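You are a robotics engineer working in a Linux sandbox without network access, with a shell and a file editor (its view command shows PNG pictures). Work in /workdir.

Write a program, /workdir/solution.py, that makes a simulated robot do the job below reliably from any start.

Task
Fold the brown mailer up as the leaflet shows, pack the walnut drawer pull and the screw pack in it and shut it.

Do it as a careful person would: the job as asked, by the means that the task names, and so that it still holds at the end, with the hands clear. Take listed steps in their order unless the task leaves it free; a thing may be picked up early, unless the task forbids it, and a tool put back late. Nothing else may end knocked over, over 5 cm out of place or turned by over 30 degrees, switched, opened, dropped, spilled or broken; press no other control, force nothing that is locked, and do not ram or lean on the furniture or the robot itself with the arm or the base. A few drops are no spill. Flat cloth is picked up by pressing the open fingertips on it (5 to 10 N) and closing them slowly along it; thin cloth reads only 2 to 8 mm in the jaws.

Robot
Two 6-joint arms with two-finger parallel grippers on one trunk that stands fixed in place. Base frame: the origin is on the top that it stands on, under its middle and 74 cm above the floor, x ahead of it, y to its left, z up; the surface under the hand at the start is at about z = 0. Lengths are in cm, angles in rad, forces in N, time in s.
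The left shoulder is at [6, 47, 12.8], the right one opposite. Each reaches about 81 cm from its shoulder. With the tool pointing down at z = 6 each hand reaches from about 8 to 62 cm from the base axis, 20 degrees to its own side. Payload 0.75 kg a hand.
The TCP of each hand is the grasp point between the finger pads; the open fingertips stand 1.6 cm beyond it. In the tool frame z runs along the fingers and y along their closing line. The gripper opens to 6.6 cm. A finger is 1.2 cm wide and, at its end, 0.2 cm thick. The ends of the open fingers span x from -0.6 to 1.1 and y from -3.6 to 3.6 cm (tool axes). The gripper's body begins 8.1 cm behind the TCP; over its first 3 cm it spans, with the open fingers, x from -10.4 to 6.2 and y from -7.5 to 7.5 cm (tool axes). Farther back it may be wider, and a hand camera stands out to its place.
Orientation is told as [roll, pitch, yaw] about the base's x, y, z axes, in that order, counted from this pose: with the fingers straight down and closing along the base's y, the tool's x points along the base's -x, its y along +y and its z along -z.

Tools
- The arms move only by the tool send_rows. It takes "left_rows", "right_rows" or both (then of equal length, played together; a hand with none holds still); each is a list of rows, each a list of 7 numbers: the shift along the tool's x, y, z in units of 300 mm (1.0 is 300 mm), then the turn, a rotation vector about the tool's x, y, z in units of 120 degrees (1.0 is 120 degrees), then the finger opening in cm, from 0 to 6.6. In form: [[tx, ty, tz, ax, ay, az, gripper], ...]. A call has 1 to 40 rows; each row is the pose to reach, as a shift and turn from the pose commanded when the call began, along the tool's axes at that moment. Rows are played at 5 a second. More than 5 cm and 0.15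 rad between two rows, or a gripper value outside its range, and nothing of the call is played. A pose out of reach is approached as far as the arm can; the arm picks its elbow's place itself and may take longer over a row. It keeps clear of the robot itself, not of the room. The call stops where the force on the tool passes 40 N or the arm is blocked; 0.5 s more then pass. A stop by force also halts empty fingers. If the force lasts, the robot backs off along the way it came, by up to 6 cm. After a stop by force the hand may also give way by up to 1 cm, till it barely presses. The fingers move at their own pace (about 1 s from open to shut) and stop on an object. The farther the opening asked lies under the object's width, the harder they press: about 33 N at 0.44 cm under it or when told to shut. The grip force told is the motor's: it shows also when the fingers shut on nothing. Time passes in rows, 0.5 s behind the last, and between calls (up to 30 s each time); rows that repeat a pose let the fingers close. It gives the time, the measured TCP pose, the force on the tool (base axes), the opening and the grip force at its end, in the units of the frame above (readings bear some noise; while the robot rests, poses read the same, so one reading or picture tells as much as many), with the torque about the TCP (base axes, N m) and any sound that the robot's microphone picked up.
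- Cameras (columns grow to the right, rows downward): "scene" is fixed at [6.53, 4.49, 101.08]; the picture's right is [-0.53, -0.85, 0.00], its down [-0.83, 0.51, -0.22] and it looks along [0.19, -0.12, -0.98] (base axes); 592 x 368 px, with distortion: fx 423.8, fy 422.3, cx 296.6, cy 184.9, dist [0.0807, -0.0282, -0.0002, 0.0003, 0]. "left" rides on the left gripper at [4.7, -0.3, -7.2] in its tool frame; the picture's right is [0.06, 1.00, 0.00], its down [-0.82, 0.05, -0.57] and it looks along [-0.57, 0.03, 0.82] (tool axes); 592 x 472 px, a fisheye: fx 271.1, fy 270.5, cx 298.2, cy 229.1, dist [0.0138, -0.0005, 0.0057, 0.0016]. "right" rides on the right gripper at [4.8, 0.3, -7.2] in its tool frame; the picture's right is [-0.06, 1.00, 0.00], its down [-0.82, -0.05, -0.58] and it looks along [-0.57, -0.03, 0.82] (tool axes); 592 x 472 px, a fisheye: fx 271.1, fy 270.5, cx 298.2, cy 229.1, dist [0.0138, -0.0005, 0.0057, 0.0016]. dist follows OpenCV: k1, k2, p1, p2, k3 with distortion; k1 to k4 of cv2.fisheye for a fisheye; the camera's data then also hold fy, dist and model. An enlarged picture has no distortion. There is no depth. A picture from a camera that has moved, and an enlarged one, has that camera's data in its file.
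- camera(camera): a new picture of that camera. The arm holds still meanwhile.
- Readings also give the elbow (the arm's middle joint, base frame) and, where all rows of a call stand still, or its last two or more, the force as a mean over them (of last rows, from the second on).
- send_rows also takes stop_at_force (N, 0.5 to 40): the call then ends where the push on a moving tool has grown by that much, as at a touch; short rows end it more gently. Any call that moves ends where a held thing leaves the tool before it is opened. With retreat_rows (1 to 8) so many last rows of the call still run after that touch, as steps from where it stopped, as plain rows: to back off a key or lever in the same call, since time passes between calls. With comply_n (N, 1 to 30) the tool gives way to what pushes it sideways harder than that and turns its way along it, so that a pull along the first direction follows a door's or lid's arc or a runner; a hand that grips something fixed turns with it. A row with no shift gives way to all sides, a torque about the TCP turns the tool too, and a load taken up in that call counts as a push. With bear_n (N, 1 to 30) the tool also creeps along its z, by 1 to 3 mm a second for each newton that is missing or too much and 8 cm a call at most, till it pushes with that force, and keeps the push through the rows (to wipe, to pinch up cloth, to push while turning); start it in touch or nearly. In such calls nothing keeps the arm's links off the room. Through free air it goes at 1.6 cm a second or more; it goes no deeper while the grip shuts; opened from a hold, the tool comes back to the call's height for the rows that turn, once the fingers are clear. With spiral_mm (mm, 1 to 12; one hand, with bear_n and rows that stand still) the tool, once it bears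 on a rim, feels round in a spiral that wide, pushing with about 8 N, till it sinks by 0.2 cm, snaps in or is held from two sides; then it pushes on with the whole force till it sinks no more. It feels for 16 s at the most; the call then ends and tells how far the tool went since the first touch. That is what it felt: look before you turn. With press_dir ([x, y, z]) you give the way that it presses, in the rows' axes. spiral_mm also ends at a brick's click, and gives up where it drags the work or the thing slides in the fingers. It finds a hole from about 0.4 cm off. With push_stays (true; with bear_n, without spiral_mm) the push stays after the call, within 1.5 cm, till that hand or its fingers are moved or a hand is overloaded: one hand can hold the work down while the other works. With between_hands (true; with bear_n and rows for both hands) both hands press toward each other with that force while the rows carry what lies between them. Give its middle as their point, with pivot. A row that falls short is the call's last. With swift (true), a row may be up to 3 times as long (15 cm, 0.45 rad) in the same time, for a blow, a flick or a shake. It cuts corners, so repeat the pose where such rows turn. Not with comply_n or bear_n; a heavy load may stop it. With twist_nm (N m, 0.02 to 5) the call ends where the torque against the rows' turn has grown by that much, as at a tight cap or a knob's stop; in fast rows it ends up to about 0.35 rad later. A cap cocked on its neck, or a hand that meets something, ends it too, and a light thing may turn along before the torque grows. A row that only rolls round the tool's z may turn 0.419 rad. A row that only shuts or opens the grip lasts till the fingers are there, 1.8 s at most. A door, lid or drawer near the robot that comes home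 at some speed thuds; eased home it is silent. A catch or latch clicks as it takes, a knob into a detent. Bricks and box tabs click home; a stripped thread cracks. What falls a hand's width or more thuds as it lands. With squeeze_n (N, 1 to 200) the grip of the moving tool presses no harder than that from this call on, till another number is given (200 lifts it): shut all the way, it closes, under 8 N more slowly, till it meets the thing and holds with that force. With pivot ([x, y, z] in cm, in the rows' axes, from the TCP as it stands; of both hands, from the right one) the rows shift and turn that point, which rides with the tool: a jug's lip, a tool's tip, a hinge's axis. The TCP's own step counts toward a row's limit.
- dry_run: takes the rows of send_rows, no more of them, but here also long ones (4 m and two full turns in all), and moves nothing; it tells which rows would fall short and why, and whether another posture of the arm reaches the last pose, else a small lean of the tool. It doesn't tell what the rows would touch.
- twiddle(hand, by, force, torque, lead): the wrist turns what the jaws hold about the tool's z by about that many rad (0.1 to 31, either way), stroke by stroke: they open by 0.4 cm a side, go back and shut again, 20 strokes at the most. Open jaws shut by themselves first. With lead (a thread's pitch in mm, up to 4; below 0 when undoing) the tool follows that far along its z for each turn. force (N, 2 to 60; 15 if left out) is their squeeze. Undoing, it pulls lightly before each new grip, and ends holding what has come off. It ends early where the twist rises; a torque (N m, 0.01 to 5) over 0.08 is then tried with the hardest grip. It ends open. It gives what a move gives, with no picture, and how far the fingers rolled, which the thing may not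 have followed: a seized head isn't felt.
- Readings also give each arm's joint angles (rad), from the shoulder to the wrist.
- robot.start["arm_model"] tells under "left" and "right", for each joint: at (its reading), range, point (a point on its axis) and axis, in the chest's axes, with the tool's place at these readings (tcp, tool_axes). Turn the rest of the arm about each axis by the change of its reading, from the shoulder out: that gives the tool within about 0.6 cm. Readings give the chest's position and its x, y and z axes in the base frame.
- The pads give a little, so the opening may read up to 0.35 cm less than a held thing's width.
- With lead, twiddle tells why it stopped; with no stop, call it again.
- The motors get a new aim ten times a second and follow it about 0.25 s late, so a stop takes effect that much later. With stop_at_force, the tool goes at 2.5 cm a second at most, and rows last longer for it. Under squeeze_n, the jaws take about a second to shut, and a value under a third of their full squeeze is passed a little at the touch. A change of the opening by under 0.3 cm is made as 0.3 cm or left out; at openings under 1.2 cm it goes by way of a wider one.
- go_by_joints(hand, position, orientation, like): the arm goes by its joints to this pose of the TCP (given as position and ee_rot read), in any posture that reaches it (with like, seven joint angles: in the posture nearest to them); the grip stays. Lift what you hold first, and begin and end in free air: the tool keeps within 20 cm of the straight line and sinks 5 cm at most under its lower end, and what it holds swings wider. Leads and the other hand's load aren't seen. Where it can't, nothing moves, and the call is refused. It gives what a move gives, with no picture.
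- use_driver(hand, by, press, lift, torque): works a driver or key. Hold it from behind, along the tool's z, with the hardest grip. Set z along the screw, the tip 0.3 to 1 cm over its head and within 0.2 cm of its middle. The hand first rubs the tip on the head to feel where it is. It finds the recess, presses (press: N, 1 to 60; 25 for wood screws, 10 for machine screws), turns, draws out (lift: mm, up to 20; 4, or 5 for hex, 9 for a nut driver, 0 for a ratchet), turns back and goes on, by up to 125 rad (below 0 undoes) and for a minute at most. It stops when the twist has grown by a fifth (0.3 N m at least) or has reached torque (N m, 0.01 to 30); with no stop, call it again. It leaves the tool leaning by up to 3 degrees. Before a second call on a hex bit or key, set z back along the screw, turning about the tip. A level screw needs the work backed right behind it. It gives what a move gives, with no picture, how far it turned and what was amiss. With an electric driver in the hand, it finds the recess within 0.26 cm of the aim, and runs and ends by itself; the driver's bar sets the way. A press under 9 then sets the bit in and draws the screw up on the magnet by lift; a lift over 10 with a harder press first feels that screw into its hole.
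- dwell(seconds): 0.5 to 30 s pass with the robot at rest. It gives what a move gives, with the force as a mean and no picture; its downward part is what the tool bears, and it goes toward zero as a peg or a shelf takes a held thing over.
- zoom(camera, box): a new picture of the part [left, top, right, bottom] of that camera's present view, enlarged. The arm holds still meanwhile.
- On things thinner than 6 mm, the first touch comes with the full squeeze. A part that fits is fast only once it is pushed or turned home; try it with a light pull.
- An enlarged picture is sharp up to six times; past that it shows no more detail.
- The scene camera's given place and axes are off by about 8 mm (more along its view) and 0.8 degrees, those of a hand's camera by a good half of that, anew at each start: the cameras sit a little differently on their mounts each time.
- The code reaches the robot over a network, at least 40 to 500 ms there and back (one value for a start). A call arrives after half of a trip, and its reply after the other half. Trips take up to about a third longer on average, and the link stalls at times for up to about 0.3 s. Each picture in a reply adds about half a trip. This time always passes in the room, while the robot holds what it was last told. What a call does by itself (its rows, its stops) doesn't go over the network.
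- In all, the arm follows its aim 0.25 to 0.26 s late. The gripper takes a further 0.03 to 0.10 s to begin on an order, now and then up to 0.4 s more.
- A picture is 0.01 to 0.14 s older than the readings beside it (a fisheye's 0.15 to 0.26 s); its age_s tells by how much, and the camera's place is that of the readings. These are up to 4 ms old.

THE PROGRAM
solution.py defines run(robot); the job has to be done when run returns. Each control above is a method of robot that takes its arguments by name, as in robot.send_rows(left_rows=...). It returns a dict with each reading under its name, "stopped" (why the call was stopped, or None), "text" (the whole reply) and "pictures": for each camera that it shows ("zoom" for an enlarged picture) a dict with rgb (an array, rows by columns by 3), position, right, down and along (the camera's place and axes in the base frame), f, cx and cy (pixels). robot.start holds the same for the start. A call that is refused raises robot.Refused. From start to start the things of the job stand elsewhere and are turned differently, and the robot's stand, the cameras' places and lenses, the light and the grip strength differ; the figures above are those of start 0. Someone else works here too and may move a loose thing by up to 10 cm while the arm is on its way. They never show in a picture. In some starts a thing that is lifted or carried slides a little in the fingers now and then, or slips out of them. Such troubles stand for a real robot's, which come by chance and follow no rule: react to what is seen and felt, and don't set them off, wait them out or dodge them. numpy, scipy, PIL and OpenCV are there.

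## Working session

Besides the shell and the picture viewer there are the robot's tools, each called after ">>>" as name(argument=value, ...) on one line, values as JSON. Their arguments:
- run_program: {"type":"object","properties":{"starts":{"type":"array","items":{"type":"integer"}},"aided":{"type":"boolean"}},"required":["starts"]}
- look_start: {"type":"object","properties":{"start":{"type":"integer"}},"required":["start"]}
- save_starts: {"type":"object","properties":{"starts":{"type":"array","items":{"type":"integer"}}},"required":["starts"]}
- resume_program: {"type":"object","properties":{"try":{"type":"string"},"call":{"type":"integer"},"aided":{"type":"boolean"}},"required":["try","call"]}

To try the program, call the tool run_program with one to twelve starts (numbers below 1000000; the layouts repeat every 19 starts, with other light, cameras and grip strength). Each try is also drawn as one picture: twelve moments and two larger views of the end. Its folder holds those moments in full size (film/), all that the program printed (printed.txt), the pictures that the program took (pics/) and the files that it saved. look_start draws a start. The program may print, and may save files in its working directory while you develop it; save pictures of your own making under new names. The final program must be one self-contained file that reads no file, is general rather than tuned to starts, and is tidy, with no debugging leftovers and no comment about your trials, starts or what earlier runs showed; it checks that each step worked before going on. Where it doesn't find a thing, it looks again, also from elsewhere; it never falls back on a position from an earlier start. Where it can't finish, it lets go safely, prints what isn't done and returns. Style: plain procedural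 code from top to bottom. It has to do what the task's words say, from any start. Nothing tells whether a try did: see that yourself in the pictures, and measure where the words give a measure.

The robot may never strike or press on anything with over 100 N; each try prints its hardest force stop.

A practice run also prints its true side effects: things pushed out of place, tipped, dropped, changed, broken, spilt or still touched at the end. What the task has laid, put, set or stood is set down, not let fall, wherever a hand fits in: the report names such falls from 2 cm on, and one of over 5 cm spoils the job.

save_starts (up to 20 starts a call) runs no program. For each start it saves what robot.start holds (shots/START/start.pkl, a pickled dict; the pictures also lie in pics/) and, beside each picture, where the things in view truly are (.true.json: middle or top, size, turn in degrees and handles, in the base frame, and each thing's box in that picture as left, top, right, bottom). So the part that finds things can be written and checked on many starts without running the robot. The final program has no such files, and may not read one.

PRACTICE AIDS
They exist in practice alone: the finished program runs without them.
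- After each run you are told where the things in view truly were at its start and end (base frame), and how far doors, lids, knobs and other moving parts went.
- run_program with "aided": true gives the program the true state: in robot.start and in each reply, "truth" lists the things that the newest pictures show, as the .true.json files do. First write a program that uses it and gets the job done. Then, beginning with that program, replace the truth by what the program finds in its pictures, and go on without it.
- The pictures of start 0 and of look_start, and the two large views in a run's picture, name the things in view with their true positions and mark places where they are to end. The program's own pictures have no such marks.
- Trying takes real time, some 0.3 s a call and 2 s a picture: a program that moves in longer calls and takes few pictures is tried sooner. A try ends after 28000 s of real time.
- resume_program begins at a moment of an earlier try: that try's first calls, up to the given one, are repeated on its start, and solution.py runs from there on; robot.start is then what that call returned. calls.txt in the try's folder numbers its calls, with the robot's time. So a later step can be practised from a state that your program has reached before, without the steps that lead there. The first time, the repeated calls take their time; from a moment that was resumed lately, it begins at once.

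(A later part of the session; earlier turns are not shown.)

```bash
cd /workdir && sed -n 960,1290p solution.py
```

```text
    edge[2] = fingertip("right", LOWER)[2] + 0.04
    move(near(-1.5, 0.22, speed=1), near(-0.6, 0.13, speed=1.5))
    miss = np.clip(fingertip("right", LOWER) - (edge - 0.6 * inward + 0.13 * UP), -0.25, 0.25)
    for depth in np.arange(0.1, 1.3, 0.16):
        went = move(near(depth - miss @ inward, -miss[2], speed=1.5))
        shift = fingertip("right", LOWER) - edge
        if not went or depth - shift @ inward > 0.1 and resistance(inward) > 7:
            if shift @ inward > -0.45:
                break
            miss[2] -= 0.1
            move(near(-1.2, 0.1 - miss[2], speed=1.5))
    JOB["felt"] = edge[2] * UP + max(shift @ inward + 0.1, 0) * inward
    shift += edge - on(name, along, length, 0, 0)
    move(lifted(5, -0.15, speed=1), *[lifted(angle, -0.1) for angle in (12, 19, 26, 33, 39, 44)])
    move(lifted(40, 0.2, 0), lifted(30, 1.5, 0))
    BOX[name] = 13


def plough(swing, wrist, *path):
    """Run the lower fingertip along the table, in under a raised panel and on under its neighbour.
    If it catches on the panel's edge or on the table, it backs off and tries another height."""
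    for height in (0.2, 0.05, 0.35, -0.1):
        outside, within, end = (at(u, v, height) + JOB["felt"] for u, v in path)
        if move(to("right", outside + way(1.5, 0, 2.5), reaching("right", 35, swing, 180), OPEN, LOWER, speed=18, wrist=wrist),
                to("right", outside + way(0.5, 0, 0), finger=LOWER, speed=3.5, wait=1),
                to("right", within, finger=LOWER, speed=3)) and resistance(way(-1, 0, 0)) < 12:
            return move(to("right", end + 0.08 * UP, finger=LOWER, speed=3.5))
        move(to("right", outside + way(0.5, 0, 0.1), finger=LOWER, speed=3))
    raise Trouble("the fingertip does not get under the card")


def pry_front_ear():
    pin("left", "front wall")
    pry("right front ear", -7.6, 4.66, 12, -1)


def pry_lid_wing():
    pin("left", "lid")
    pry("right lid wing", 16.5, 4.33, 5, 1)


def raise_front_wall():
    """Get under the front wall by way of its ear and fold it up. Midway it is let down once, which frees
    a fingertip that has caught in the ear's crease."""
    wall, ear = "front wall", "right front ear"
    insist(7, (ear,), pry_front_ear)
    pin("left", "floor")
    plough(12, -1, (14.6, -8.3), (12.5, -8.5), (10, -9.3))
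    move(to("right", aim("right") + way(-1.7, 0, 0), speed=3, push=way(-3, 0, 3)),
         *[sweeping(RAISING, wall, angle, lead=JOB["felt"] * [1, 1, 0], wait=20 * (angle == 105))
           for angle in (20, 40, 55, 35, 18, 40, 60, 80, 105, 80, 60, 35)])
    BOX[wall] = 48
    move(to("right", on(ear, -9, 6, -1, 0), finger=LOWER))
    flatten_ear(0)


def flatten_ear(wrist):
    """Press the pried ear back into line with its wall, lest it dig in when the wall is pushed over."""
    ear, R = "right front ear", reaching("right", 32, 15, 183)
    clear = max(BOX[ear], 15)
    keys = (clear + 15, 5.8), (clear + 10, 3.5), (-10, 3.5), (clear, 3.5), (clear, 6)
    move(*[to("right", on(ear, -7.6, out, 0.5, angle), R, OPEN, LOWER, 18 if wrist and not k else 5, wrist * (k == 0), 3 * (angle < 0))
           for k, (angle, out) in enumerate(keys)])
    BOX[ear] = 0


def raise_back_wall():
    """Get under the lid by way of its wing, and lever the back wall up with it."""
    wall = "back wall"
    insist(7, ("right lid wing",), pry_lid_wing)
    pin("left", "lid")
    plough(5, 1, (13.5, 16.3), (11.5, 16.1), (9.1, 16))
    ARM["right"]["busy"] = "under the card"
    pin("left", "tray")
    move(*[sweeping(RAISING, wall, angle, wait=20 * (angle == 92)) for angle in (10, 25, 40, 55, 72, 92, 72, 55, 35)],
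         sweeping(RAISING, wall, 33, (7, 0)))
    ARM["right"]["busy"], BOX[wall] = None, 45


def overfold(name, spot, beyond, wrist):
    """Push a raised wall far past upright and hold it there, so that it springs back to stand square.

    The arm gives under the load, so each step leads by as much as the one before fell behind.
    """
    pin("left", spot)
    start, lead = BOX[name] - 11, np.zeros(3)
    top = JOB[name] = min(JOB[name] + 1.5 * (87 - BOX[name]), 153) if BOX[name] > 78 and name in JOB else 146
    move(sweeping(OVERFOLDING, name, start, beyond, speed=18, wrist=wrist),
         *[sweeping(OVERFOLDING, name, angle) for angle in np.linspace(start, 80, 3)])
    for angle in (*np.linspace(97, top, 4), top):
        if not move(sweeping(OVERFOLDING, name, angle, lead=lead)):
            break
        lead = lag("right")
    else:
        move(to("right", wait=70))
    move(*[sweeping(OVERFOLDING, name, 75 + share * (angle - 75), lead=share * lead) for share in (0.75, 0.5, 0.25, 0)],
         sweeping(OVERFOLDING, name, 72, beyond))
    BOX[name] = 87


def bend_wing(hand, there, farthest, back):
    """Take a lid wing between the fingers and lead it through pairs of angles, the lid's and its own."""
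    name = hand + " lid wing"

    def wing_at(lid, wing, out=2.7, **how):
        BOX.update({"lid": lid, name: wing})
        return to(hand, on(name, 16.5, out), tilted(reaching(hand, 50 - wing / 20, wing, 90), lid), **how)

    now = BOX["lid"], BOX[name]
    if move(wing_at(*now, 7.5, grip=5, speed=18, wrist=1), wing_at(*now), wing_at(*now, grip=0, wait=2)):
        move(*[wing_at(*key) for key in there], wing_at(*farthest, wait=13), *[wing_at(*key) for key in back])
    move(to(hand, grip=3, wait=2), wing_at(*back[-1], 7))


def fold_front_wall():
    names = "front wall", "right front ear"
    insist(25, names, raise_front_wall)
    for _ in range(2):
        if BOX["right front ear"] > 12:
            flatten_ear(-1)
            inspect(*names)
    insist(SQUARE, names, overfold, "front wall", "back of the floor", (2, 2.5), -1)


def fold_back_wall():
    names = "back wall", "right back ear", "right lid wing"
    insist(25, names[::2], raise_back_wall)
    insist(SQUARE, names, overfold, "back wall", "side", (8, 0), 1)
    for _ in range(2):
        if BOX["right lid wing"] > 6:   # pried up, it would catch the camera of the hand that folds the side
            pin("left", "side")
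            lid = BOX["lid"]
            bend_wing("right", [(lid, -5)], (lid, -28), [(lid, -2)])
            inspect(*names)


def fold_ear(hand, end):
    """Sweep an ear inward with one finger, then pinch it against its wall so that it stays square.

    The sweep is low, so that it does not tip the wall in and jam the ear on the card under it.
    """
    name, s = f"{hand} {end} ear", 1 if end == "back" else -1

    def finger_at(out, inside, height, rise, swing=0, grip=4, speed=5, **how):
        R = reaching(hand, rise, -s * swing, 90)
        return to(hand, on(name, s * (5.15 + height), out, inside, 0), R, grip, finger_toward(R, way(0, -s, 0)), speed, **how)

    pin(OTHER[hand], "side")
    splay = 4.4 * np.sin(np.radians(min(BOX[name], 0)))
    move(finger_at(6, splay - 2.5, 3, 36, 22, speed=18, wrist=-1), finger_at(3.7, splay - 1.2, 1.3, 36, 22),
         finger_at(3.8, -0.6, 1.3, 36, 22), finger_at(2.9, 2, 1.3, 36, 10), finger_at(0.5, 2.7, 1.4, 36),
         finger_at(-0.6, 2.7, 1.85, 33), finger_at(-0.9, 2.7, 2, 32, grip=3.1, wait=1), finger_at(-2, 2.7, 2.4, 30, grip=2.95),
         finger_at(-2, 0.8, 2.4, 30, grip=0.9, speed=0.9, wait=10), finger_at(-2, 2.8, 2.4, 30, grip=3.3, speed=0.7, wait=1))
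    move(finger_at(7, 2.8, 2.4, 30, grip=3.3, speed=8))
    BOX[name] = 90


def nudge_back_wall(hand):
    """Push the back wall upright again, because its ears keep the side walls from closing while it leans out."""
    def behind(angle, along=4.5, **how):
        return touch(hand, "back wall", along * SIDE[hand], 8.7, angle, reaching(hand, 21, -45, 85), 0, grip=0, **how)

    clear = BOX["back wall"] - 10
    move(behind(clear, 13, speed=18, wrist=1), behind(clear), behind(94, speed=4, wait=10), behind(clear, speed=4), behind(clear, 13))
    BOX["back wall"] = 87


def fold_ears():
    for hand in ("right", "left"):
        pin(OTHER[hand], "side")
        inspect(hand + " front ear", hand + " back ear")
        for end in ("front", "back"):
            insist(75, (f"{hand} {end} ear", end + " wall"), fold_ear, hand, end)


# ---------------------------------------------------------------- side walls

# The stages of rolling a side over: the angles of its top and inner wall, how far out on the inner wall
# one finger lies, the hand's rise, and the gap between the other finger and the outer wall.
ROLLING = ((15, 10, 3.2, 64, 1.1), (40, 12, 2.8, 64, 1.1), (65, 12, 2.4, 64, 1.1), (90, 12, 2, 66, 0.4),
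           (100, 25, 2.2, 72, 0.2), (95, 50, 2.5, 78, 0.2), (80, 82, 2.3, 80, 0.2))
# The stages of seating its tab, with the wall pinched: the fingertips' height, the hand's rise and its push.
# Leaning out lifts the tab off the floor; leaning in brings it over its slot and drives it down.
SEATING = ((3.2, 90, 0), (3.25, 66, 0), (3.1, 103, 5), (3.25, 64, 0), (3.1, 104, 12), (3.25, 64, 0), (3.1, 104, 17))
LOCKED = (89.6, 81, 99)


def side_panels(hand):
    return tuple(f"{hand} {name}" for name in ("outer wall", "wall top", "inner wall"))


def raise_side(hand):
    """The other hand lifts the front wall, so that the card tips back. This hand slides a finger under
    the side, and folds it up once the card is let down and held."""
    lifter, s, outer = OTHER[hand], SIDE[hand], side_panels(hand)[0]
    unpin()
    inspect("front wall")
    bring_back()
    wall_top, pivot, low = on("front wall", -3.2 * s, 3.8), at(0, 5.3, 0), finger_toward(reaching(hand, 35), -UP)

    def tipped(angle, above=0, speed=4, **how):
        return to(lifter, pivot + tilted(wall_top - pivot, -angle) + above * UP, tilted(reaching(lifter, 75, 0, 90), -angle),
                  speed=speed, **how)

    def under(v, w, **how):
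        return to(hand, at(19 * s, v, w), reaching(hand, 35), OPEN, low, **how)

    def lifting(angle, out=9.5):
        return touch(hand, outer, -2, out, angle, reaching(hand, 35 - angle / 8), low, wait=20 * (angle == 100))

    move(under(-8, 3, speed=18, wrist=-1), tipped(0, 4, grip=3, speed=18, wrist=1), tipped(0), tipped(0, grip=0, wait=2))
    move(tipped(6.5), tipped(13) | under(-8, 0.85), under(-3, 0.85, speed=5), tipped(6.5), tipped(1.5),
         tipped(1.5, grip=OPEN), tipped(0, 4))
    ARM[hand]["busy"] = "under the card"
    pin(lifter, "tray from behind")
    move(*[lifting(angle) for angle in (15, 30, 45, 60, 75, 90, 100, 80, 60, 40)], lifting(35, 14))
    ARM[hand]["busy"], BOX[outer] = None, 50


def roll_over(hand):
    """Push a raised side upright, roll it over the ears, and pinch and rock it till its tab clicks into the floor.

    One finger rides on the inner wall. The other passes down outside the outer wall and then backs it.
    The tab only goes down if the top's crease has set well, so that one is held folded for a while.
    """
    s, heard, names = SIDE[hand], JOB["heard"], side_panels(hand)
    outer, top, inner = names
    raised, curled, inward = BOX[outer], BOX[top] + BOX[inner], finger_toward(reaching(hand, 64), UP)

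    def pushing(angle, back=0.0, **how):
        BOX[outer] = angle
        if curled > 45:
            return to(hand, on(outer, -2, 5.3) + way(s * (0.1 + back), 0, -0.6), reaching(hand, 57), OPEN, -inward, **how)
        return to(hand, on(inner, -2, 5) + way(s * (0.5 + back), 0, -1.8), reaching(hand, 64), 0, **how)

    def rolling(top_angle, inner_angle, out, rise, gap):
        BOX.update(zip(names, (90, top_angle, inner_angle)))
        tip = on(inner, -2, out, -0.2)
        grip = ((on(outer, -2, 5.3) - tip) @ way(s, 0, 0) + gap) / np.sin(np.radians(rise))
        return to(hand, tip, reaching(hand, rise), grip, inward, speed=3, wait=35 * (top_angle == 90))

    move(pushing(raised, 3, speed=18, wrist=1), *[pushing(angle, speed=5) for angle in np.linspace(raised, 90, 4)])
    points = [rolling(*key) for key in ROLLING if key[0] + key[1] > min(curled + 10, 160)]
    for point in points + [to(hand, at(9 * s, -2, w), reaching(hand, rise), 0, wait=2, push=-force * UP) for w, rise, force in SEATING]:
        if JOB["heard"] > heard or not move(point) or lag(hand)[2] < -1.4:
            break
    tip = where(hand)[0]
    move(to(hand, tip + 0.2 * UP, reaching(hand, 86), 3, wait=2), to(hand, tip + 7 * UP))
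    BOX.update(zip(names, LOCKED))
    return JOB["heard"] > heard


def fold_side(hand):
    outer, top, inner = names = side_panels(hand)
    for _ in range(TRIES):
        insist(30, (outer, "front wall", "back wall"), raise_side, hand)
        pin(OTHER[hand], "tray from behind")
        if BOX["back wall"] < 87:
            nudge_back_wall(hand)
        clicked = roll_over(hand)
        inspect("back wall", "front wall", *names)
        if BOX[outer] > 80 and BOX[top] + BOX[inner] > (155 if clicked else 172):
            BOX.update(zip(names + (hand + " front ear", hand + " back ear"), LOCKED + (89.5, 89.5)))
            return
    raise Trouble(f"the {hand} side wall does not lock")


# ---------------------------------------------------------------- the lid's wings and flap

def crease_flap():
    """Take the tuck flap and fold it, leaning the lid back out of the way of the packing."""
    def flap_at(lid, flap, out=2.6, **how):
        BOX.update({"lid": lid, "tuck flap": flap})
        return to("left", on("tuck flap", -5, out), tilted(reaching("left", 57, 0, 90), BOX["back wall"] - 90 + lid + flap), **how)

    pin("right", "tray from behind")
    now = BOX["lid"], BOX["tuck flap"]
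    if move(flap_at(*now, 7, grip=5, speed=18, wrist=1), flap_at(*now), flap_at(*now, grip=0, wait=2)):
        move(*[flap_at(*angles) for angles in np.linspace(now, (-40, 78), 4)[1:]], flap_at(-48, 110, wait=20),
             flap_at(-36, 80), flap_at(-24, 52))
    move(to("left", grip=4, wait=2), flap_at(-23, 53, 7))


def crease_wing(hand):
    """Take a lid wing and fold it, letting the lid lean back under the load."""
    bend_wing(hand, ((-29, 26), (-35, 52), (-42, 78)), (-48, 105), ((-36, 78), (-25, 52)))


def pinch_wing(hand):
    """Pinch a folded wing against the lid, so that it springs back to a little past square."""
    name = hand + " lid wing"

    def finger_at(lid, out, inside, grip=4.2, speed=5, **how):
        BOX["lid"] = lid
        R = tilted(reaching(hand, 28, 0, 90), lid)
        return to(hand, on(name, 16.1, out, inside, 0), R, grip, finger_toward(R, way(0, -1, 0)), speed, **how)

    lid = BOX["lid"]
    move(finger_at(lid, 6.5, 2.6, speed=18, wrist=1), finger_at(lid, 0.3, 2.6), finger_at(lid - 2, -2, 2.5),
         finger_at(-32, -2, 0.7, 0.9, 4), finger_at(-48, -2, 0.7, 0.9, 4, wait=55), finger_at(-28, -2, 2.8, speed=4, wait=2))
    move(finger_at(-27, 7, 2.8, speed=8))
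    BOX[name] = 100


def fold_wings_and_flap():
    unpin()
    BOX["front wall"] = BOX["back wall"] = 89.3
    inspect("lid", "tuck flap")
    insist(40, ("tuck flap", "lid"), crease_flap)
    for hand, spot in (("left", "tray from behind"), ("right", "tray from above")):
        name = hand + " lid wing"
        pin(OTHER[hand], spot)
        inspect("lid", name)
        insist(35, (name, "lid"), crease_wing, hand)
        insist(92, (name, "lid"), pinch_wing, hand)


# ---------------------------------------------------------------- the goods

PACK, PULL = "screw pack", "walnut drawer pull"
GOODS = {PACK: (6.2, 3.6, 2.2), PULL: (11.6, 2.2, 2.6)}
GRASP_HEIGHT = {PACK: 0.8, PULL: 1.3}
PARKING = {PACK: ((37, 37, -0.35), (31, 45, 0)), PULL: ((31, 45, 0), (37, 37, -0.35))}   # x, y and heading, on the left
SLOTS = {PACK: (2.5, 2.5), PULL: (0, -1.6)}                                              # u on the hand's side, and v


def corners(name, place, scale=1):
    signs = np.array([(a, b, c) for a in (-0.5, 0, 0.5) for b in (-0.5, 0.5) for c in (0, 1)])
    return signs * scale * GOODS[name] @ rot_z(place[2]).T + [*place[:2], 0]
```

```bash
cd /workdir && sed -n 1290,1590p solution.py
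```

```text
def in_mailer(points):
    """Base frame points as u and v."""
    return (np.asarray(points)[..., :2] - box_place()[:2]) @ rot_z(BOX["yaw"])[:2, :2]


def in_tray(points):
    return BOX["front wall"] > 45 and (np.abs(in_mailer(points)) < (9.2, 5.7)).all()


def colour_of(camera, name):
    """Where a picture shows the pull's red wood or the pack's yellow, which glare may have paled."""
    hue, warm, light = camera["hue"], camera["warm"], camera["light"]
    mask = (hue > 0.045 if name == PULL else hue < -0.085) & (warm > 0.2) & (light > 0.12)
    if name == PACK:
        mask |= (hue < -0.1 * warm - 0.012) & (warm > 0.1) & (light > 1.1)
    return cv2.medianBlur(mask.astype(np.uint8), 5)


def spot_thing(camera, name):
    """A thing's x, y and heading from the patch of its colour that best has its shape. None if there is none."""
    mask, best = colour_of(camera, name), (0.5, None)
    _, labels, boxes, _ = cv2.connectedComponentsWithStats(mask)
    for k in 1 + np.argsort(-boxes[1:, 4])[:15]:
        pixels = np.argwhere(labels == k)[:, ::-1]
        patch, directions = cv2.fillConvexPoly(np.zeros_like(mask), cv2.convexHull(pixels), 1), rays(camera, pixels)
        points = camera["position"] + directions * (0.7 * GOODS[name][2] - camera["position"][2]) / directions[:, 2:]
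        x, y, _ = middle = points.mean(0)
        if len(pixels) < 80 or directions[:, 2].max() > -0.4 or not (-6 < x < 58 and abs(y) < 57):
            continue

        def overlap(place):
            outline = np.round(8 * project(camera, corners(name, place, (1, 0.88, 1)))).astype(np.int32)
            shape = cv2.fillConvexPoly(np.zeros_like(mask), cv2.convexHull(outline), 1, shift=3)
            return cv2.countNonZero(shape & patch) / cv2.countNonZero(shape | patch)

        long_way = np.linalg.svd(points - middle, full_matrices=False)[2][0]
        fit = climb(overlap, [x, y, np.arctan2(long_way[1], long_way[0])], [0.4, 0.4, 0.1], 3)
        best = fit if fit[0] > best[0] else best
    return best[1]


def grasp(hand, name, place, back=0.0, **how):
    """The way point that holds a thing at a place, or lies so far back from it.
    The hand leans away from the open lid or the arm's own foot where these are near."""
    along, home = rot_z(place[2])[:, 0], np.r_[SHOULDER[hand][:2] - place[:2], 0]
    if in_tray(place):
        lean = way(0, 1, 0) * np.interp(in_mailer(place)[1], (-1.3, 2.5), (0.035, 0.35))
    else:
        lean = unit(home) * np.interp(np.linalg.norm(home), (14, 22), (0.52, 0))
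    R = turn(np.cross(lean, UP)) @ pointing(-UP, np.copysign(1, along @ home) * along)
    foot = CARD * in_tray(place) + GOODS[name][1] / 2 * abs(R[2, 1])
    return to(hand, np.r_[place[:2], foot] - (GRASP_HEIGHT[name] + back) * R[:, 2], R, **how)


def sightings(name):
    """Places where a thing may be: where it was last, then what the cameras show as the hands go over the table."""
    yield JOB["goods"].get(name)
    yield spot_thing(look("scene"), name)
    for x, y in ((26, 34), (22, 17), (38, 26), (12, 26)):
        for hand in ("right", "left"):
            withdraw(but=hand)
            move(to(hand, np.array([x, -SIDE[hand] * y, 26]), pointing(-UP, [0, -SIDE[hand], 0]), OPEN, speed=18, wrist=1, wait=1))
            yield spot_thing(look(hand), name)
            yield spot_thing(look("scene"), name)


def same_place(place, before):
    return place is not None and np.linalg.norm(place[:2] - before[:2]) < 1 and abs(np.sin(place[2] - before[2])) < 0.15


def hover_over(name):
    """Find a thing and bring the hand on its side right over it, by that hand's camera. Gives the hand."""
    for place in sightings(name):
        hand = None if place is None else "left" if place[1] > 0 else "right"
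        for _ in range(TRIES):
            if place is None:
                break
            withdraw(but=hand)
            move(grasp(hand, name, place, 7.5, grip=OPEN, speed=18, wrist=1, wait=1))
            before, place = place, spot_thing(look(hand), name)
            if same_place(place, before):
                JOB["goods"][name] = place
                return hand
    raise Trouble(f"the {name} is not to be found")


def holding(hand):
    return 0.6 < opening(hand) < 4


def let_off(hand, *path):
    ARM[hand]["busy"] = None
    move(*path)


def take(name):
    """Take a thing by its sides and lift it, with a last look from just over it in case it has been moved. Gives the hand."""
    for attempt in range(TRIES + 2):
        hand = hover_over(name)
        place, width = JOB["goods"][name], GOODS[name][1]
        wide = width + (1 if in_tray(place) else 2.8)
        move(to(hand, grip=wide), grasp(hand, name, place, 2.4, speed=6, wait=1))
        if attempt < 2 and not same_place(spot_thing(look(hand), name), place):
            continue
        if move(grasp(hand, name, place, speed=2, wait=1), to(hand, grip=width + 0.3), to(hand, grip=0, wait=2)):
            ARM[hand]["busy"] = name
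            if holding(hand) and move(grasp(hand, name, place, 7 if in_tray(place) else 4)) and holding(hand):
                return hand
        let_off(hand, to(hand, grip=wide, wait=2), grasp(hand, name, place, 7.5))
    raise Trouble(f"the {name} cannot be picked up")


def put(hand, name, place):
    """Carry a held thing to a place and set it down. False if it was lost on the way."""
    inside = in_tray(place)
    if holding(hand):
        move(grasp(hand, name, place, 7 if inside else 4, speed=12), grasp(hand, name, place, 1.1, speed=5),
             grasp(hand, name, place, 0.05, speed=2.5))
    if not holding(hand):
        let_off(hand, to(hand, aim(hand) + 4 * UP))
        JOB["goods"].pop(name)
        return False
    let_off(hand, to(hand, grip=opening(hand) + (0.7 if inside else 1.6), wait=3), grasp(hand, name, place, 7.5, speed=5))
    JOB["goods"][name] = place
    return True


def park_goods():
    """Lay both things aside, out of the way of the blank and of the hands that fold it."""
    for name in GOODS:
        hover_over(name)
    order = sorted(GOODS, key=lambda name: np.hypot(JOB["goods"][name][0] - 34, abs(JOB["goods"][name][1]) - 41))
    for name, other in zip(order, order[::-1]):
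        for _ in range(TRIES):
            hand = take(name)
            spots = np.array(PARKING[name]) * [1, -SIDE[hand], -SIDE[hand]]
            room = [min(cdist(corners(name, spot), corners(other, JOB["goods"][other])).min(), 3.5) for spot in spots]
            if put(hand, name, spots[np.argmax(room)]):
                break
        else:
            raise Trouble(f"the {name} keeps slipping")


def lies_in_tray(name):
    """Whether a thing is seen in the tray, clear of where the lid's wings come down."""
    inspect()
    places = (spot_thing(look_closely(camera, card_points(BOX)), name) for camera in ("scene", *HANDS))
    return any(place is not None and (np.abs(in_mailer(corners(name, place))) < (7.8, 5.7)).all() for place in places)


def stow(name):
    unpin()
    for _ in range(TRIES):
        hand = take(name)
        s, (u, v) = SIDE[hand], SLOTS[name]
        if not in_tray(JOB["goods"][name]):
            move(to(hand, at(19 * s, -1, 8), reaching(hand, 90, 0, 90), speed=12))
            inspect()
        if put(hand, name, np.r_[at(s * u, v, 0)[:2], BOX["yaw"]]) and lies_in_tray(name):
            return
    raise Trouble(f"the {name} does not come to lie in the mailer")


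# ---------------------------------------------------------------- shutting

def lead_lid(hand):
    """Fold the tuck flap under, take flap and lid between the fingertips, lead the flap in behind the
    front wall, and press the lid down."""
    along, upright = 4.6 * SIDE[hand], reaching(hand, 62, 0, 90)

    def one_finger(name, out, lid, flap, lean, gap=0.0, **how):
        BOX.update({"lid": lid, "tuck flap": flap})
        R = tilted(upright, lean)
        return touch(hand, name, along, out, BOX[name], R, finger_toward(R, way(0, 1 if name == "lid" else -1, 0)), gap, **how)

    def both_fingers(lid, flap, out):
        BOX.update({"lid": lid, "tuck flap": flap})
        front, back = on("tuck flap", along, out, -0.28), on("lid", along, 5.8, -0.32)
        lean = np.degrees(np.arcsin(unit(back - front)[2]))
        return to(hand, (front + back) / 2 + lead, tilted(upright, lean), np.linalg.norm(back - front), speed=3)

    now, lead = (BOX["lid"], BOX["tuck flap"]), np.zeros(3)
    if not tucked():
        move(one_finger("tuck flap", 3.2, *now, -15, 2.5, speed=18, wrist=1), one_finger("tuck flap", 3.2, *now, -15, speed=4),
             *[one_finger("tuck flap", 3.2, *key, -20, speed=4) for key in ((5, 62), (22, 76)) if key[0] > now[0]])
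        for key in ((33, 92, 3.2), (42, 106, 3.3), (51, 115, 3.3), (57, 117, 3.3), (68, 117, 3.2)):
            if not holds(OTHER[hand], "rim"):
                move(to(hand, grip=OPEN), to(hand, aim(hand) + 8 * UP))
                return unpin()
            if not move(both_fingers(*key)):
                break
            lead = lag(hand)
    else:
        move(one_finger("lid", 7, *now, 8, 3, grip=4.5, speed=18, wrist=1))
    grip = ARM[hand]["grip"]
    move(one_finger("lid", 6.8, 77, 98, 8, grip=grip, speed=2))
    unpin()
    move(*[one_finger("lid", 7, lid, 90, lean, grip=grip, speed=2) for lid, lean in ((84, 3), (90, -5))])
    if lag(hand)[2] > -0.8:
        move(to(hand, push=-8 * UP, wait=100))
    move(to(hand), to(hand, aim(hand) + 0.6 * UP, speed=2), to(hand, aim(hand) + 8 * UP))


def tucked():
    """Whether the flap's end is down behind the front wall."""
    end = on("tuck flap", 0, 4.69)
    return end[2] < 5 and in_mailer(end)[1] > -6


def open_lid(hand):
    """Lift the lid with the fingers under its flap and lean it back, so that it can be led in afresh."""
    def under(lid, aside=0, **how):
        BOX["lid"] = lid
        return to(hand, on("tuck flap", (6 + aside) * SIDE[hand], 1.8, 1.6), reaching(hand, 8, np.interp(lid, (-50, 50), (30, 8)), 90), 0, **how)

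    now = BOX["lid"]
    move(under(now, 6, speed=18, wrist=-1), *[under(lid, speed=6) for lid in np.linspace(now, -60, 8)], to(hand, wait=20),
         under(-35), under(-10), under(-10, 6))


def shut_lid():
    inspect("lid", "tuck flap")
    for attempt in range(TRIES):
        if BOX["lid"] > 5 and not tucked():
            pin("left", "rim")
            open_lid("right")
        if attempt and not tucked():
            unpin()
            inspect("lid", "tuck flap")
            for name in GOODS:
                if not lies_in_tray(name):
                    stow(name)
        pin("left", "rim")
        lead_lid("right")
        inspect("lid", "tuck flap")
        if BOX["lid"] > 85:
            return
    raise Trouble("the lid does not stay shut")


# ---------------------------------------------------------------- the job

def begin(robot):
    JOB.update(robot=robot, reading=robot.start, heard=0, table={}, surveys=[], goods={},
               errors={"scene": np.zeros(6), "left": np.zeros(12), "right": np.zeros(12)})
    BOX.update(dict.fromkeys(PANELS, 0.0) | dict(zip(PLACE, WORK_PLACE)))
    for hand in HANDS:
        ARM[hand] = dict(offset=np.zeros(6), way=np.zeros(6), grip=OPEN, busy=None)
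        adopt_pose(hand)
    JOB["cameras"] = {name: develop(name, picture) for name, picture in robot.start["pictures"].items()}


def find_blank():
    move(lookout("left") | lookout("right"))
    for hand in HANDS:
        jump(hand, ARM[hand]["q"] - [0, 0.03, 0, 0, 0, 0])
    survey()


def let_go():
    """Set down what is held, take the load off the card, and clear the hands away."""
    unpin()
    for hand in HANDS:
        name = ARM[hand]["busy"]
        if name in GOODS:
            put(hand, name, JOB["goods"][name])
        let_off(hand, to(hand, grip=max(ARM[hand]["grip"], 3), wait=2))
    withdraw()


STEPS = (("find the mailer", find_blank),
         ("lay the goods aside", park_goods),
         ("bring the mailer to its place", place_blank),
         ("fold up the front wall", fold_front_wall),
         ("fold up the back wall", fold_back_wall),
         ("fold in the ears", fold_ears),
         ("fold and lock the right side wall", fold_side, "right"),
         ("fold and lock the left side wall", fold_side, "left"),
         ("fold the lid's wings and flap", fold_wings_and_flap),
         ("pack the screw pack", stow, PACK),
         ("pack the drawer pull", stow, PULL),
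         ("shut the lid", shut_lid))


def run(robot):
    begin(robot)
    done = 0
    try:
        for _, step, *args in STEPS:
            step(*args)
            done += 1
        print("The mailer is folded, packed and shut.")
    except (Trouble, robot.Refused) as trouble:
        print(f"Stopped: {trouble}. Not done: {'; '.join(words for words, *_ in STEPS[done:])}.")
        try:
            let_go()
        except (Trouble, robot.Refused) as more:
            print(f"The hands are not clear: {more}.")
```

>>> run_program(starts=[132,133,134,135,136,137,138,141,146,147,155,163])

```text
start 132: the program ran to its end; ended at 1082 s after 424 calls; force stops 0; side effects: none; picture: runs/062_start132/film.png
truly, at the start (base frame, cm): brown mailer middle [16.6, 3.1, 0.2], turned -125.0 degrees; walnut drawer pull middle [31.0, -29.9, 1.3], turned -11.0 degrees; brown mailer inside top [16.9, 2.8, 0.3], turned -125.0 degrees; screw pack middle [22.1, -22.1, 1.1], turned 146.0 degrees; brown mailer left inner wall middle [26.8, 17.7, 0.2], turned to -0.0 degrees (shut 90.0, open 0.0); brown mailer left wall top middle [25.2, 15.4, 0.2], turned to -0.0 degrees (shut 90.0, open 0.0); brown mailer left outer wall middle [23.4, 12.9, 0.2], turned to -0.0 degrees (shut 90.0, open 0.0); brown mailer left front ear middle [16.7, 16.7, 0.2], turned to -0.0 degrees (shut 90.0, open 0.0); brown mailer right lid wing middle [23.5, -14.1, 0.2], turned to 0.0 degrees (shut 90.0, open 0.0); brown mailer tuck flap middle [35.2, -9.9, 0.2], turned to -0.0 degrees (shut 90.0, open 0.0)
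truly, at the end (base frame, cm): brown mailer middle [16.4, 1.4, 0.2], turned -92.0 degrees; walnut drawer pull middle [14.7, 1.2, 1.6], turned 88.0 degrees; brown mailer inside top [16.8, 1.4, 0.3], turned -92.0 degrees; brown mailer left wall top middle [16.7, 10.4, 5.4], turned to 94.8 degrees (shut 90.0, open 0.0); brown mailer right wall top middle [16.2, -7.6, 5.5], turned to 78.0 degrees (shut 90.0, open 0.0); brown mailer left outer wall middle [16.7, 10.8, 2.8], turned to 89.5 degrees (shut 90.0, open 0.0); brown mailer left lid wing middle [16.7, 9.2, 3.4], turned to 103.1 degrees (shut 90.0, open 0.0); brown mailer left back ear middle [19.6, 10.3, 2.6], turned to 89.4 degrees (shut 90.0, open 0.0); brown mailer left inner wall middle [16.7, 10.0, 2.8], turned to 84.4 degrees (shut 90.0, open 0.0); brown mailer right outer wall middle [16.2, -7.9, 2.8], turned to 89.6 degrees (shut 90.0, open 0.0); brown mailer right back ear middle [19.1, -7.7, 2.6], turned to 89.5 degrees (shut 90.0, open 0.0); brown mailer right inner wall middle [16.2, -7.2, 3.0], turned to 101.0 degrees (shut 90.0, open 0.0); brown mailer left front ear middle [13.7, 10.5, 2.7], turned to 89.4 degrees (shut 90.0, open 0.0); brown mailer right lid wing middle [16.3, -6.4, 3.4], turned to 103.0 degrees (shut 90.0, open 0.0); brown mailer right front ear middle [13.2, -7.5, 2.7], turned to 89.4 degrees (shut 90.0, open 0.0); brown mailer lid middle [16.5, 1.4, 5.2], turned to 91.3 degrees (shut 90.0, open 0.0)
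truly, parts that move: brown mailer left inner wall turns from 90 (shut) to 0 (open) degrees: -0 at the start, -0 to 119.5 on the way, 84.4 at the end; brown mailer left wall top turns from 90 (shut) to 0 (open) degrees: -0 at the start, -0.6 to 99.1 on the way, 94.8 at the end; brown mailer left outer wall turns from 90 (shut) to 0 (open) degrees: -0 at the start, -4 to 90.5 on the way, 89.5 at the end; brown mailer left front ear turns from 90 (shut) to 0 (open) degrees: -0 at the start, -31.7 to 133.3 on the way, 89.4 at the end; brown mailer right lid wing turns from 90 (shut) to 0 (open) degrees: 0 at the start, -5.7 to 172 on the way, 103 at the end; brown mailer tuck flap turns from 90 (shut) to 0 (open) degrees: -0 at the start, -1.2 to 110.4 on the way, 88.2 at the end; brown mailer right back ear turns from 90 (shut) to 0 (open) degrees: 0 at the start, -24.3 to 163 on the way, 89.5 at the end; brown mailer left back ear turns from 90 (shut) to 0 (open) degrees: 0 at the start, -24.3 to 165.8 on the way, 89.4 at the end
The mailer is folded, packed and shut.

start 133: the program ran to its end; ended at 1119 s after 446 calls; force stops 0; side effects: none; picture: runs/062_start133/film.png
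truly, at the start (base frame, cm): brown mailer middle [22.3, 5.4, 0.2], turned -62.0 degrees; walnut drawer pull middle [18.9, -28.0, 1.3], turned -86.0 degrees; brown mailer inside top [22.7, 5.6, 0.3], turned -62.0 degrees; screw pack middle [40.0, -21.4, 1.1], turned 174.0 degrees; brown mailer right lid wing middle [40.8, 3.7, 0.2], turned to 0.0 degrees (shut 90.0, open 0.0); brown mailer right back ear middle [34.4, -1.0, 0.2], turned to 0.0 degrees (shut 90.0, open 0.0); brown mailer back wall middle [29.2, 9.0, 0.2], turned to -0.0 degrees (shut 90.0, open 0.0); brown mailer lid middle [36.0, 12.6, 0.2], turned to -0.0 degrees (shut 90.0, open 0.0); brown mailer right outer wall middle [28.0, -5.2, 0.2], turned to -0.0 degrees (shut 90.0, open 0.0); brown mailer tuck flap middle [42.4, 16.0, 0.2], turned to -0.0 degrees (shut 90.0, open 0.0); brown mailer right wall top middle [29.4, -7.9, 0.2], turned to -0.0 degrees (shut 90.0, open 0.0); brown mailer right inner wall middle [30.7, -10.4, 0.2], turned to 0.0 degrees (shut 90.0, open 0.0); brown mailer left lid wing middle [31.3, 21.6, 0.2], turned to 0.0 degrees (shut 90.0, open 0.0); brown mailer left back ear middle [23.8, 18.9, 0.2], turned to 0.0 degrees (shut 90.0, open 0.0); brown mailer right front ear middle [20.8, -8.1, 0.2], turned to -0.0 degrees (shut 90.0, open 0.0); mailer leaflet middle [61.5, 10.1, 13.3], turned -86.0 degrees
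truly, at the end (base frame, cm): brown mailer middle [17.8, 1.5, 0.2], turned -94.0 degrees; walnut drawer pull middle [16.4, 1.2, 1.6], turned -94.0 degrees; brown mailer inside top [18.2, 1.4, 0.3], turned -94.0 degrees; brown mailer left wall top middle [18.4, 10.5, 5.4], turned to 94.9 degrees (shut 90.0, open 0.0); brown mailer right wall top middle [17.2, -7.5, 5.5], turned to 85.2 degrees (shut 90.0, open 0.0); brown mailer left outer wall middle [18.4, 10.8, 2.8], turned to 89.5 degrees (shut 90.0, open 0.0); brown mailer left lid wing middle [18.3, 9.2, 3.4], turned to 103.0 degrees (shut 90.0, open 0.0); brown mailer left back ear middle [21.2, 10.3, 2.6], turned to 89.4 degrees (shut 90.0, open 0.0); brown mailer left inner wall middle [18.3, 10.1, 2.8], turned to 84.3 degrees (shut 90.0, open 0.0); brown mailer left front ear middle [15.4, 10.7, 2.7], turned to 89.4 degrees (shut 90.0, open 0.0); brown mailer right back ear middle [20.1, -7.7, 2.6], turned to 89.4 degrees (shut 90.0, open 0.0); brown mailer right outer wall middle [17.2, -7.9, 2.8], turned to 89.5 degrees (shut 90.0, open 0.0); brown mailer right lid wing middle [17.4, -6.3, 3.4], turned to 103.0 degrees (shut 90.0, open 0.0); brown mailer right inner wall middle [17.3, -7.2, 2.9], turned to 94.0 degrees (shut 90.0, open 0.0); brown mailer right front ear middle [14.3, -7.3, 2.7], turned to 89.4 degrees (shut 90.0, open 0.0); brown mailer lid middle [17.8, 1.5, 5.2], turned to 91.3 degrees (shut 90.0, open 0.0)
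truly, parts that move: brown mailer right lid wing turns from 90 (shut) to 0 (open) degrees: 0 at the start, -4 to 172 on the way, 103 at the end; brown mailer right back ear turns from 90 (shut) to 0 (open) degrees: 0 at the start, -26.9 to 162.7 on the way, 89.4 at the end; brown mailer back wall turns from 90 (shut) to 0 (open) degrees: -0 at the start, -0.1 to 147.4 on the way, 91.3 at the end; brown mailer lid turns from 90 (shut) to 0 (open) degrees: -0 at the start, -38.8 to 91.3 on the way, 91.3 at the end; brown mailer right outer wall turns from 90 (shut) to 0 (open) degrees: -0 at the start, -0.1 to 90.5 on the way, 89.5 at the end; brown mailer tuck flap turns from 90 (shut) to 0 (open) degrees: -0 at the start, -0 to 117 on the way, 88.2 at the end; brown mailer right wall top turns from 90 (shut) to 0 (open) degrees: -0 at the start, -0.5 to 99.1 on the way, 85.2 at the end; brown mailer right inner wall turns from 90 (shut) to 0 (open) degrees: 0 at the start, 0 to 107.1 on the way, 94 at the end
The mailer is folded, packed and shut.

start 134: the program ran to its end; ended at 1049 s after 427 calls; force stops 0; side effects: none; picture: runs/062_start134/film.png
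truly, at the start (base frame, cm): brown mailer middle [25.0, -3.6, 0.2], turned -59.0 degrees; walnut drawer pull middle [21.8, -32.5, 1.3], turned -1.0 degrees; brown mailer inside top [25.3, -3.4, 0.3], turned -59.0 degrees; screw pack middle [45.5, -14.9, 1.1], turned -134.0 degrees; brown mailer lid middle [38.2, 4.2, 0.2], turned to -0.0 degrees (shut 90.0, open 0.0); brown mailer back wall middle [31.7, 0.4, 0.2], turned to -0.0 degrees (shut 90.0, open 0.0); brown mailer left lid wing middle [33.1, 13.0, 0.2], turned to 0.0 degrees (shut 90.0, open 0.0); brown mailer right lid wing middle [43.5, -4.4, 0.2], turned to 0.0 degrees (shut 90.0, open 0.0); brown mailer tuck flap middle [44.5, 8.0, 0.2], turned to -0.0 degrees (shut 90.0, open 0.0); brown mailer left back ear middle [25.8, 9.9, 0.2], turned to 0.0 degrees (shut 90.0, open 0.0); brown mailer right back ear middle [37.3, -9.4, 0.2], turned to 0.0 degrees (shut 90.0, open 0.0); brown mailer left outer wall middle [18.8, 6.7, 0.2], turned to -0.0 degrees (shut 90.0, open 0.0); brown mailer right outer wall middle [31.1, -14.0, 0.2], turned to -0.0 degrees (shut 90.0, open 0.0); brown mailer left wall top middle [17.3, 9.3, 0.2], turned to -0.0 degrees (shut 90.0, open 0.0); brown mailer right wall top middle [32.6, -16.5, 0.2], turned to -0.0 degrees (shut 90.0, open 0.0); brown mailer front wall middle [18.3, -7.6, 0.2], turned to 0.0 degrees (shut 90.0, open 0.0)
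truly, at the end (base frame, cm): brown mailer middle [16.8, 0.6, 0.2], turned -92.0 degrees; walnut drawer pull middle [15.1, 0.3, 1.6], turned 89.0 degrees; brown mailer inside top [17.2, 0.6, 0.3], turned -92.0 degrees; brown mailer left wall top middle [17.1, 9.6, 5.4], turned to 94.0 degrees (shut 90.0, open 0.0); brown mailer right wall top middle [16.4, -8.4, 5.5], turned to 83.1 degrees (shut 90.0, open 0.0); brown mailer left outer wall middle [17.1, 10.0, 2.8], turned to 89.5 degrees (shut 90.0, open 0.0); brown mailer left lid wing middle [17.1, 8.4, 3.4], turned to 103.0 degrees (shut 90.0, open 0.0); brown mailer left back ear middle [19.9, 9.5, 2.6], turned to 89.4 degrees (shut 90.0, open 0.0); brown mailer right back ear middle [19.3, -8.5, 2.6], turned to 89.4 degrees (shut 90.0, open 0.0); brown mailer right outer wall middle [16.4, -8.7, 2.8], turned to 89.5 degrees (shut 90.0, open 0.0); brown mailer left inner wall middle [17.1, 9.2, 2.8], turned to 85.2 degrees (shut 90.0, open 0.0); brown mailer right lid wing middle [16.5, -7.2, 3.4], turned to 103.0 degrees (shut 90.0, open 0.0); brown mailer right inner wall middle [16.5, -8.0, 3.0], turned to 96.1 degrees (shut 90.0, open 0.0); brown mailer left front ear middle [14.1, 9.7, 2.7], turned to 89.4 degrees (shut 90.0, open 0.0); brown mailer right front ear middle [13.5, -8.3, 2.7], turned to 89.4 degrees (shut 90.0, open 0.0); brown mailer lid middle [16.8, 0.6, 5.2], turned to 91.3 degrees (shut 90.0, open 0.0)
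truly, parts that move: brown mailer lid turns from 90 (shut) to 0 (open) degrees: -0 at the start, -37.8 to 91.3 on the way, 91.3 at the end; brown mailer back wall turns from 90 (shut) to 0 (open) degrees: -0 at the start, -0 to 147.7 on the way, 91.3 at the end; brown mailer left lid wing turns from 90 (shut) to 0 (open) degrees: 0 at the start, 0 to 172 on the way, 103 at the end; brown mailer right lid wing turns from 90 (shut) to 0 (open) degrees: 0 at the start, -2.4 to 172 on the way, 103 at the end; brown mailer tuck flap turns from 90 (shut) to 0 (open) degrees: -0 at the start, -0.8 to 117 on the way, 88.2 at the end; brown mailer left back ear turns from 90 (shut) to 0 (open) degrees: 0 at the start, -27.8 to 167.5 on the way, 89.4 at the end; brown mailer right back ear turns from 90 (shut) to 0 (open) degrees: 0 at the start, -27.8 to 163 on the way, 89.4 at the end; brown mailer left outer wall turns from 90 (shut) to 0 (open) degrees: -0 at the start, -2.1 to 90.6 on the way, 89.5 at the end
The mailer is folded, packed and shut.

start 135: the program ran to its end; ended at 1247 s after 460 calls; force stops 2, the hardest at 40 N; side effects: none; picture: runs/062_start135/film.png
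truly, at the start (base frame, cm): brown mailer middle [16.6, 8.7, 0.2], turned -100.0 degrees; walnut drawer pull middle [24.1, -24.7, 1.3], turned 158.0 degrees; brown mailer inside top [17.0, 8.6, 0.3], turned -100.0 degrees; screw pack middle [24.8, -33.3, 1.1], turned 63.0 degrees; brown mailer lid middle [31.8, 5.9, 0.2], turned to -0.0 degrees (shut 90.0, open 0.0); brown mailer back wall middle [24.3, 7.3, 0.2], turned to -0.0 degrees (shut 90.0, open 0.0); brown mailer right lid wing middle [30.0, -4.0, 0.2], turned to 0.0 degrees (shut 90.0, open 0.0); brown mailer right back ear middle [22.1, -3.7, 0.2], turned to 0.0 degrees (shut 90.0, open 0.0); brown mailer tuck flap middle [38.9, 4.6, 0.2], turned to -0.0 degrees (shut 90.0, open 0.0); brown mailer left lid wing middle [33.7, 15.8, 0.2], turned to 0.0 degrees (shut 90.0, open 0.0); brown mailer left back ear middle [26.2, 18.4, 0.2], turned to 0.0 degrees (shut 90.0, open 0.0); brown mailer right outer wall middle [14.4, -3.1, 0.2], turned to -0.0 degrees (shut 90.0, open 0.0); brown mailer right wall top middle [13.9, -6.0, 0.2], turned to -0.0 degrees (shut 90.0, open 0.0); brown mailer left outer wall middle [18.8, 20.5, 0.2], turned to -0.0 degrees (shut 90.0, open 0.0); brown mailer right inner wall middle [13.3, -8.9, 0.2], turned to 0.0 degrees (shut 90.0, open 0.0); brown mailer front wall middle [9.0, 10.1, 0.2], turned to 0.0 degrees (shut 90.0, open 0.0)
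truly, at the end (base frame, cm): brown mailer middle [17.0, 1.3, 0.2], turned -91.0 degrees; walnut drawer pull middle [15.4, 1.5, 1.6], turned -92.0 degrees; brown mailer inside top [17.4, 1.3, 0.3], turned -91.0 degrees; brown mailer left wall top middle [17.2, 10.4, 5.4], turned to 94.8 degrees (shut 90.0, open 0.0); brown mailer right wall top middle [16.8, -7.7, 5.5], turned to 84.5 degrees (shut 90.0, open 0.0); brown mailer left outer wall middle [17.2, 10.7, 2.8], turned to 89.5 degrees (shut 90.0, open 0.0); brown mailer left lid wing middle [17.2, 9.1, 3.4], turned to 103.0 degrees (shut 90.0, open 0.0); brown mailer left back ear middle [20.0, 10.3, 2.6], turned to 89.4 degrees (shut 90.0, open 0.0); brown mailer left inner wall middle [17.2, 10.0, 2.8], turned to 84.4 degrees (shut 90.0, open 0.0); brown mailer left front ear middle [14.2, 10.4, 2.7], turned to 89.4 degrees (shut 90.0, open 0.0); brown mailer right outer wall middle [16.8, -8.0, 2.8], turned to 89.5 degrees (shut 90.0, open 0.0); brown mailer right back ear middle [19.7, -7.7, 2.6], turned to 89.4 degrees (shut 90.0, open 0.0); brown mailer right lid wing middle [16.9, -6.4, 3.4], turned to 103.0 degrees (shut 90.0, open 0.0); brown mailer right inner wall middle [16.8, -7.3, 2.9], turned to 94.7 degrees (shut 90.0, open 0.0); brown mailer right front ear middle [13.8, -7.6, 2.7], turned to 89.4 degrees (shut 90.0, open 0.0); brown mailer lid middle [17.0, 1.3, 5.2], turned to 91.3 degrees (shut 90.0, open 0.0)
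truly, parts that move: brown mailer lid turns from 90 (shut) to 0 (open) degrees: -0 at the start, -38.8 to 91.3 on the way, 91.3 at the end; brown mailer back wall turns from 90 (shut) to 0 (open) degrees: -0 at the start, -0 to 145.3 on the way, 91.3 at the end; brown mailer right lid wing turns from 90 (shut) to 0 (open) degrees: 0 at the start, -2.1 to 172 on the way, 103 at the end; brown mailer right back ear turns from 90 (shut) to 0 (open) degrees: 0 at the start, -21 to 165.5 on the way, 89.4 at the end; brown mailer tuck flap turns from 90 (shut) to 0 (open) degrees: -0 at the start, -1.6 to 117 on the way, 88.2 at the end; brown mailer left lid wing turns from 90 (shut) to 0 (open) degrees: 0 at the start, 0 to 172 on the way, 103 at the end; brown mailer left back ear turns from 90 (shut) to 0 (open) degrees: 0 at the start, -21 to 166.7 on the way, 89.4 at the end; brown mailer right outer wall turns from 90 (shut) to 0 (open) degrees: -0 at the start, -0.1 to 90.5 on the way, 89.5 at the end
The mailer is folded, packed and shut.

start 136: the program ran to its end; ended at 1023 s after 453 calls; force stops 0; side effects: none; picture: runs/062_start136/film.png
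truly, at the start (base frame, cm): brown mailer middle [23.6, 1.2, 0.2], turned 66.0 degrees; walnut drawer pull middle [20.6, 32.7, 1.3], turned 167.0 degrees; brown mailer inside top [23.2, 1.3, 0.3], turned 66.0 degrees; screw pack middle [26.6, 24.1, 1.1], turned 159.0 degrees; brown mailer right inner wall middle [30.7, 17.6, 0.2], turned to 0.0 degrees (shut 90.0, open 0.0); brown mailer right wall top middle [29.6, 14.9, 0.2], turned to -0.0 degrees (shut 90.0, open 0.0); brown mailer right back ear middle [21.1, 14.5, 0.2], turned to 0.0 degrees (shut 90.0, open 0.0); brown mailer right outer wall middle [28.4, 12.2, 0.2], turned to -0.0 degrees (shut 90.0, open 0.0); brown mailer right lid wing middle [13.4, 16.6, 0.2], turned to 0.0 degrees (shut 90.0, open 0.0); brown mailer right front ear middle [35.1, 8.4, 0.2], turned to -0.0 degrees (shut 90.0, open 0.0); brown mailer left front ear middle [26.1, -12.2, 0.2], turned to -0.0 degrees (shut 90.0, open 0.0); brown mailer back wall middle [16.4, 4.3, 0.2], turned to -0.0 degrees (shut 90.0, open 0.0); brown mailer left inner wall middle [16.5, -15.2, 0.2], turned to -0.0 degrees (shut 90.0, open 0.0); brown mailer lid middle [9.4, 7.3, 0.2], turned to -0.0 degrees (shut 90.0, open 0.0)
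truly, at the end (base frame, cm): brown mailer middle [17.5, 1.8, 0.2], turned -90.0 degrees; walnut drawer pull middle [16.3, 2.0, 1.6], turned 90.0 degrees; brown mailer left wall top middle [17.5, 10.8, 5.4], turned to 94.2 degrees (shut 90.0, open 0.0); brown mailer right wall top middle [17.5, -7.2, 5.5], turned to 86.6 degrees (shut 90.0, open 0.0); brown mailer left outer wall middle [17.5, 11.1, 2.8], turned to 89.5 degrees (shut 90.0, open 0.0); brown mailer left lid wing middle [17.5, 9.6, 3.4], turned to 103.0 degrees (shut 90.0, open 0.0); brown mailer left inner wall middle [17.5, 10.4, 2.8], turned to 85.0 degrees (shut 90.0, open 0.0); brown mailer right outer wall middle [17.5, -7.6, 2.8], turned to 89.5 degrees (shut 90.0, open 0.0); brown mailer right back ear middle [20.4, -7.2, 2.6], turned to 89.4 degrees (shut 90.0, open 0.0); brown mailer right lid wing middle [17.5, -6.0, 3.4], turned to 103.0 degrees (shut 90.0, open 0.0); brown mailer right inner wall middle [17.5, -6.8, 2.9], turned to 92.6 degrees (shut 90.0, open 0.0); brown mailer left front ear middle [14.5, 10.8, 2.7], turned to 89.4 degrees (shut 90.0, open 0.0); brown mailer right front ear middle [14.5, -7.2, 2.7], turned to 89.4 degrees (shut 90.0, open 0.0); brown mailer lid middle [17.5, 1.8, 5.2], turned to 91.3 degrees (shut 90.0, open 0.0); brown mailer back wall middle [22.6, 1.8, 2.8], turned to 91.3 degrees (shut 90.0, open 0.0); brown mailer tuck flap middle [12.6, 1.8, 2.7], turned to 88.2 degrees (shut 90.0, open 0.0)
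truly, parts that move: brown mailer right inner wall turns from 90 (shut) to 0 (open) degrees: 0 at the start, 0 to 129.3 on the way, 92.6 at the end; brown mailer right wall top turns from 90 (shut) to 0 (open) degrees: -0 at the start, -0.6 to 99.2 on the way, 86.6 at the end; brown mailer right back ear turns from 90 (shut) to 0 (open) degrees: 0 at the start, -26.8 to 167 on the way, 89.4 at the end; brown mailer right outer wall turns from 90 (shut) to 0 (open) degrees: -0 at the start, -0.1 to 90.6 on the way, 89.5 at the end; brown mailer right lid wing turns from 90 (shut) to 0 (open) degrees: 0 at the start, -4 to 172 on the way, 103 at the end; brown mailer right front ear turns from 90 (shut) to 0 (open) degrees: -0 at the start, -28.5 to 172 on the way, 89.4 at the end; brown mailer left front ear turns from 90 (shut) to 0 (open) degrees: -0 at the start, -28.2 to 130.1 on the way, 89.4 at the end; brown mailer back wall turns from 90 (shut) to 0 (open) degrees: -0 at the start, -0 to 147.3 on the way, 91.3 at the end
The mailer is folded, packed and shut.

start 137: the program ran to its end; ended at 1072 s after 413 calls; force stops 0; side effects: none; picture: runs/062_start137/film.png
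truly, at the start (base frame, cm): brown mailer middle [16.3, 5.6, 0.2], turned -88.0 degrees; walnut drawer pull middle [13.6, -30.7, 1.3], turned 19.0 degrees; brown mailer inside top [16.7, 5.6, 0.3], turned -88.0 degrees; screw pack middle [27.6, -24.3, 1.1], turned 20.0 degrees; brown mailer right inner wall middle [16.9, -12.3, 0.2], turned to 0.0 degrees (shut 90.0, open 0.0); brown mailer right lid wing middle [32.1, -3.9, 0.2], turned to 0.0 degrees (shut 90.0, open 0.0); brown mailer right back ear middle [24.3, -5.3, 0.2], turned to 0.0 degrees (shut 90.0, open 0.0); brown mailer right wall top middle [16.8, -9.4, 0.2], turned to -0.0 degrees (shut 90.0, open 0.0); brown mailer right outer wall middle [16.7, -6.4, 0.2], turned to -0.0 degrees (shut 90.0, open 0.0); brown mailer left lid wing middle [31.4, 16.3, 0.2], turned to 0.0 degrees (shut 90.0, open 0.0); brown mailer left inner wall middle [15.6, 23.5, 0.2], turned to -0.0 degrees (shut 90.0, open 0.0); brown mailer left back ear middle [23.5, 17.1, 0.2], turned to 0.0 degrees (shut 90.0, open 0.0); brown mailer left wall top middle [15.7, 20.6, 0.2], turned to -0.0 degrees (shut 90.0, open 0.0)
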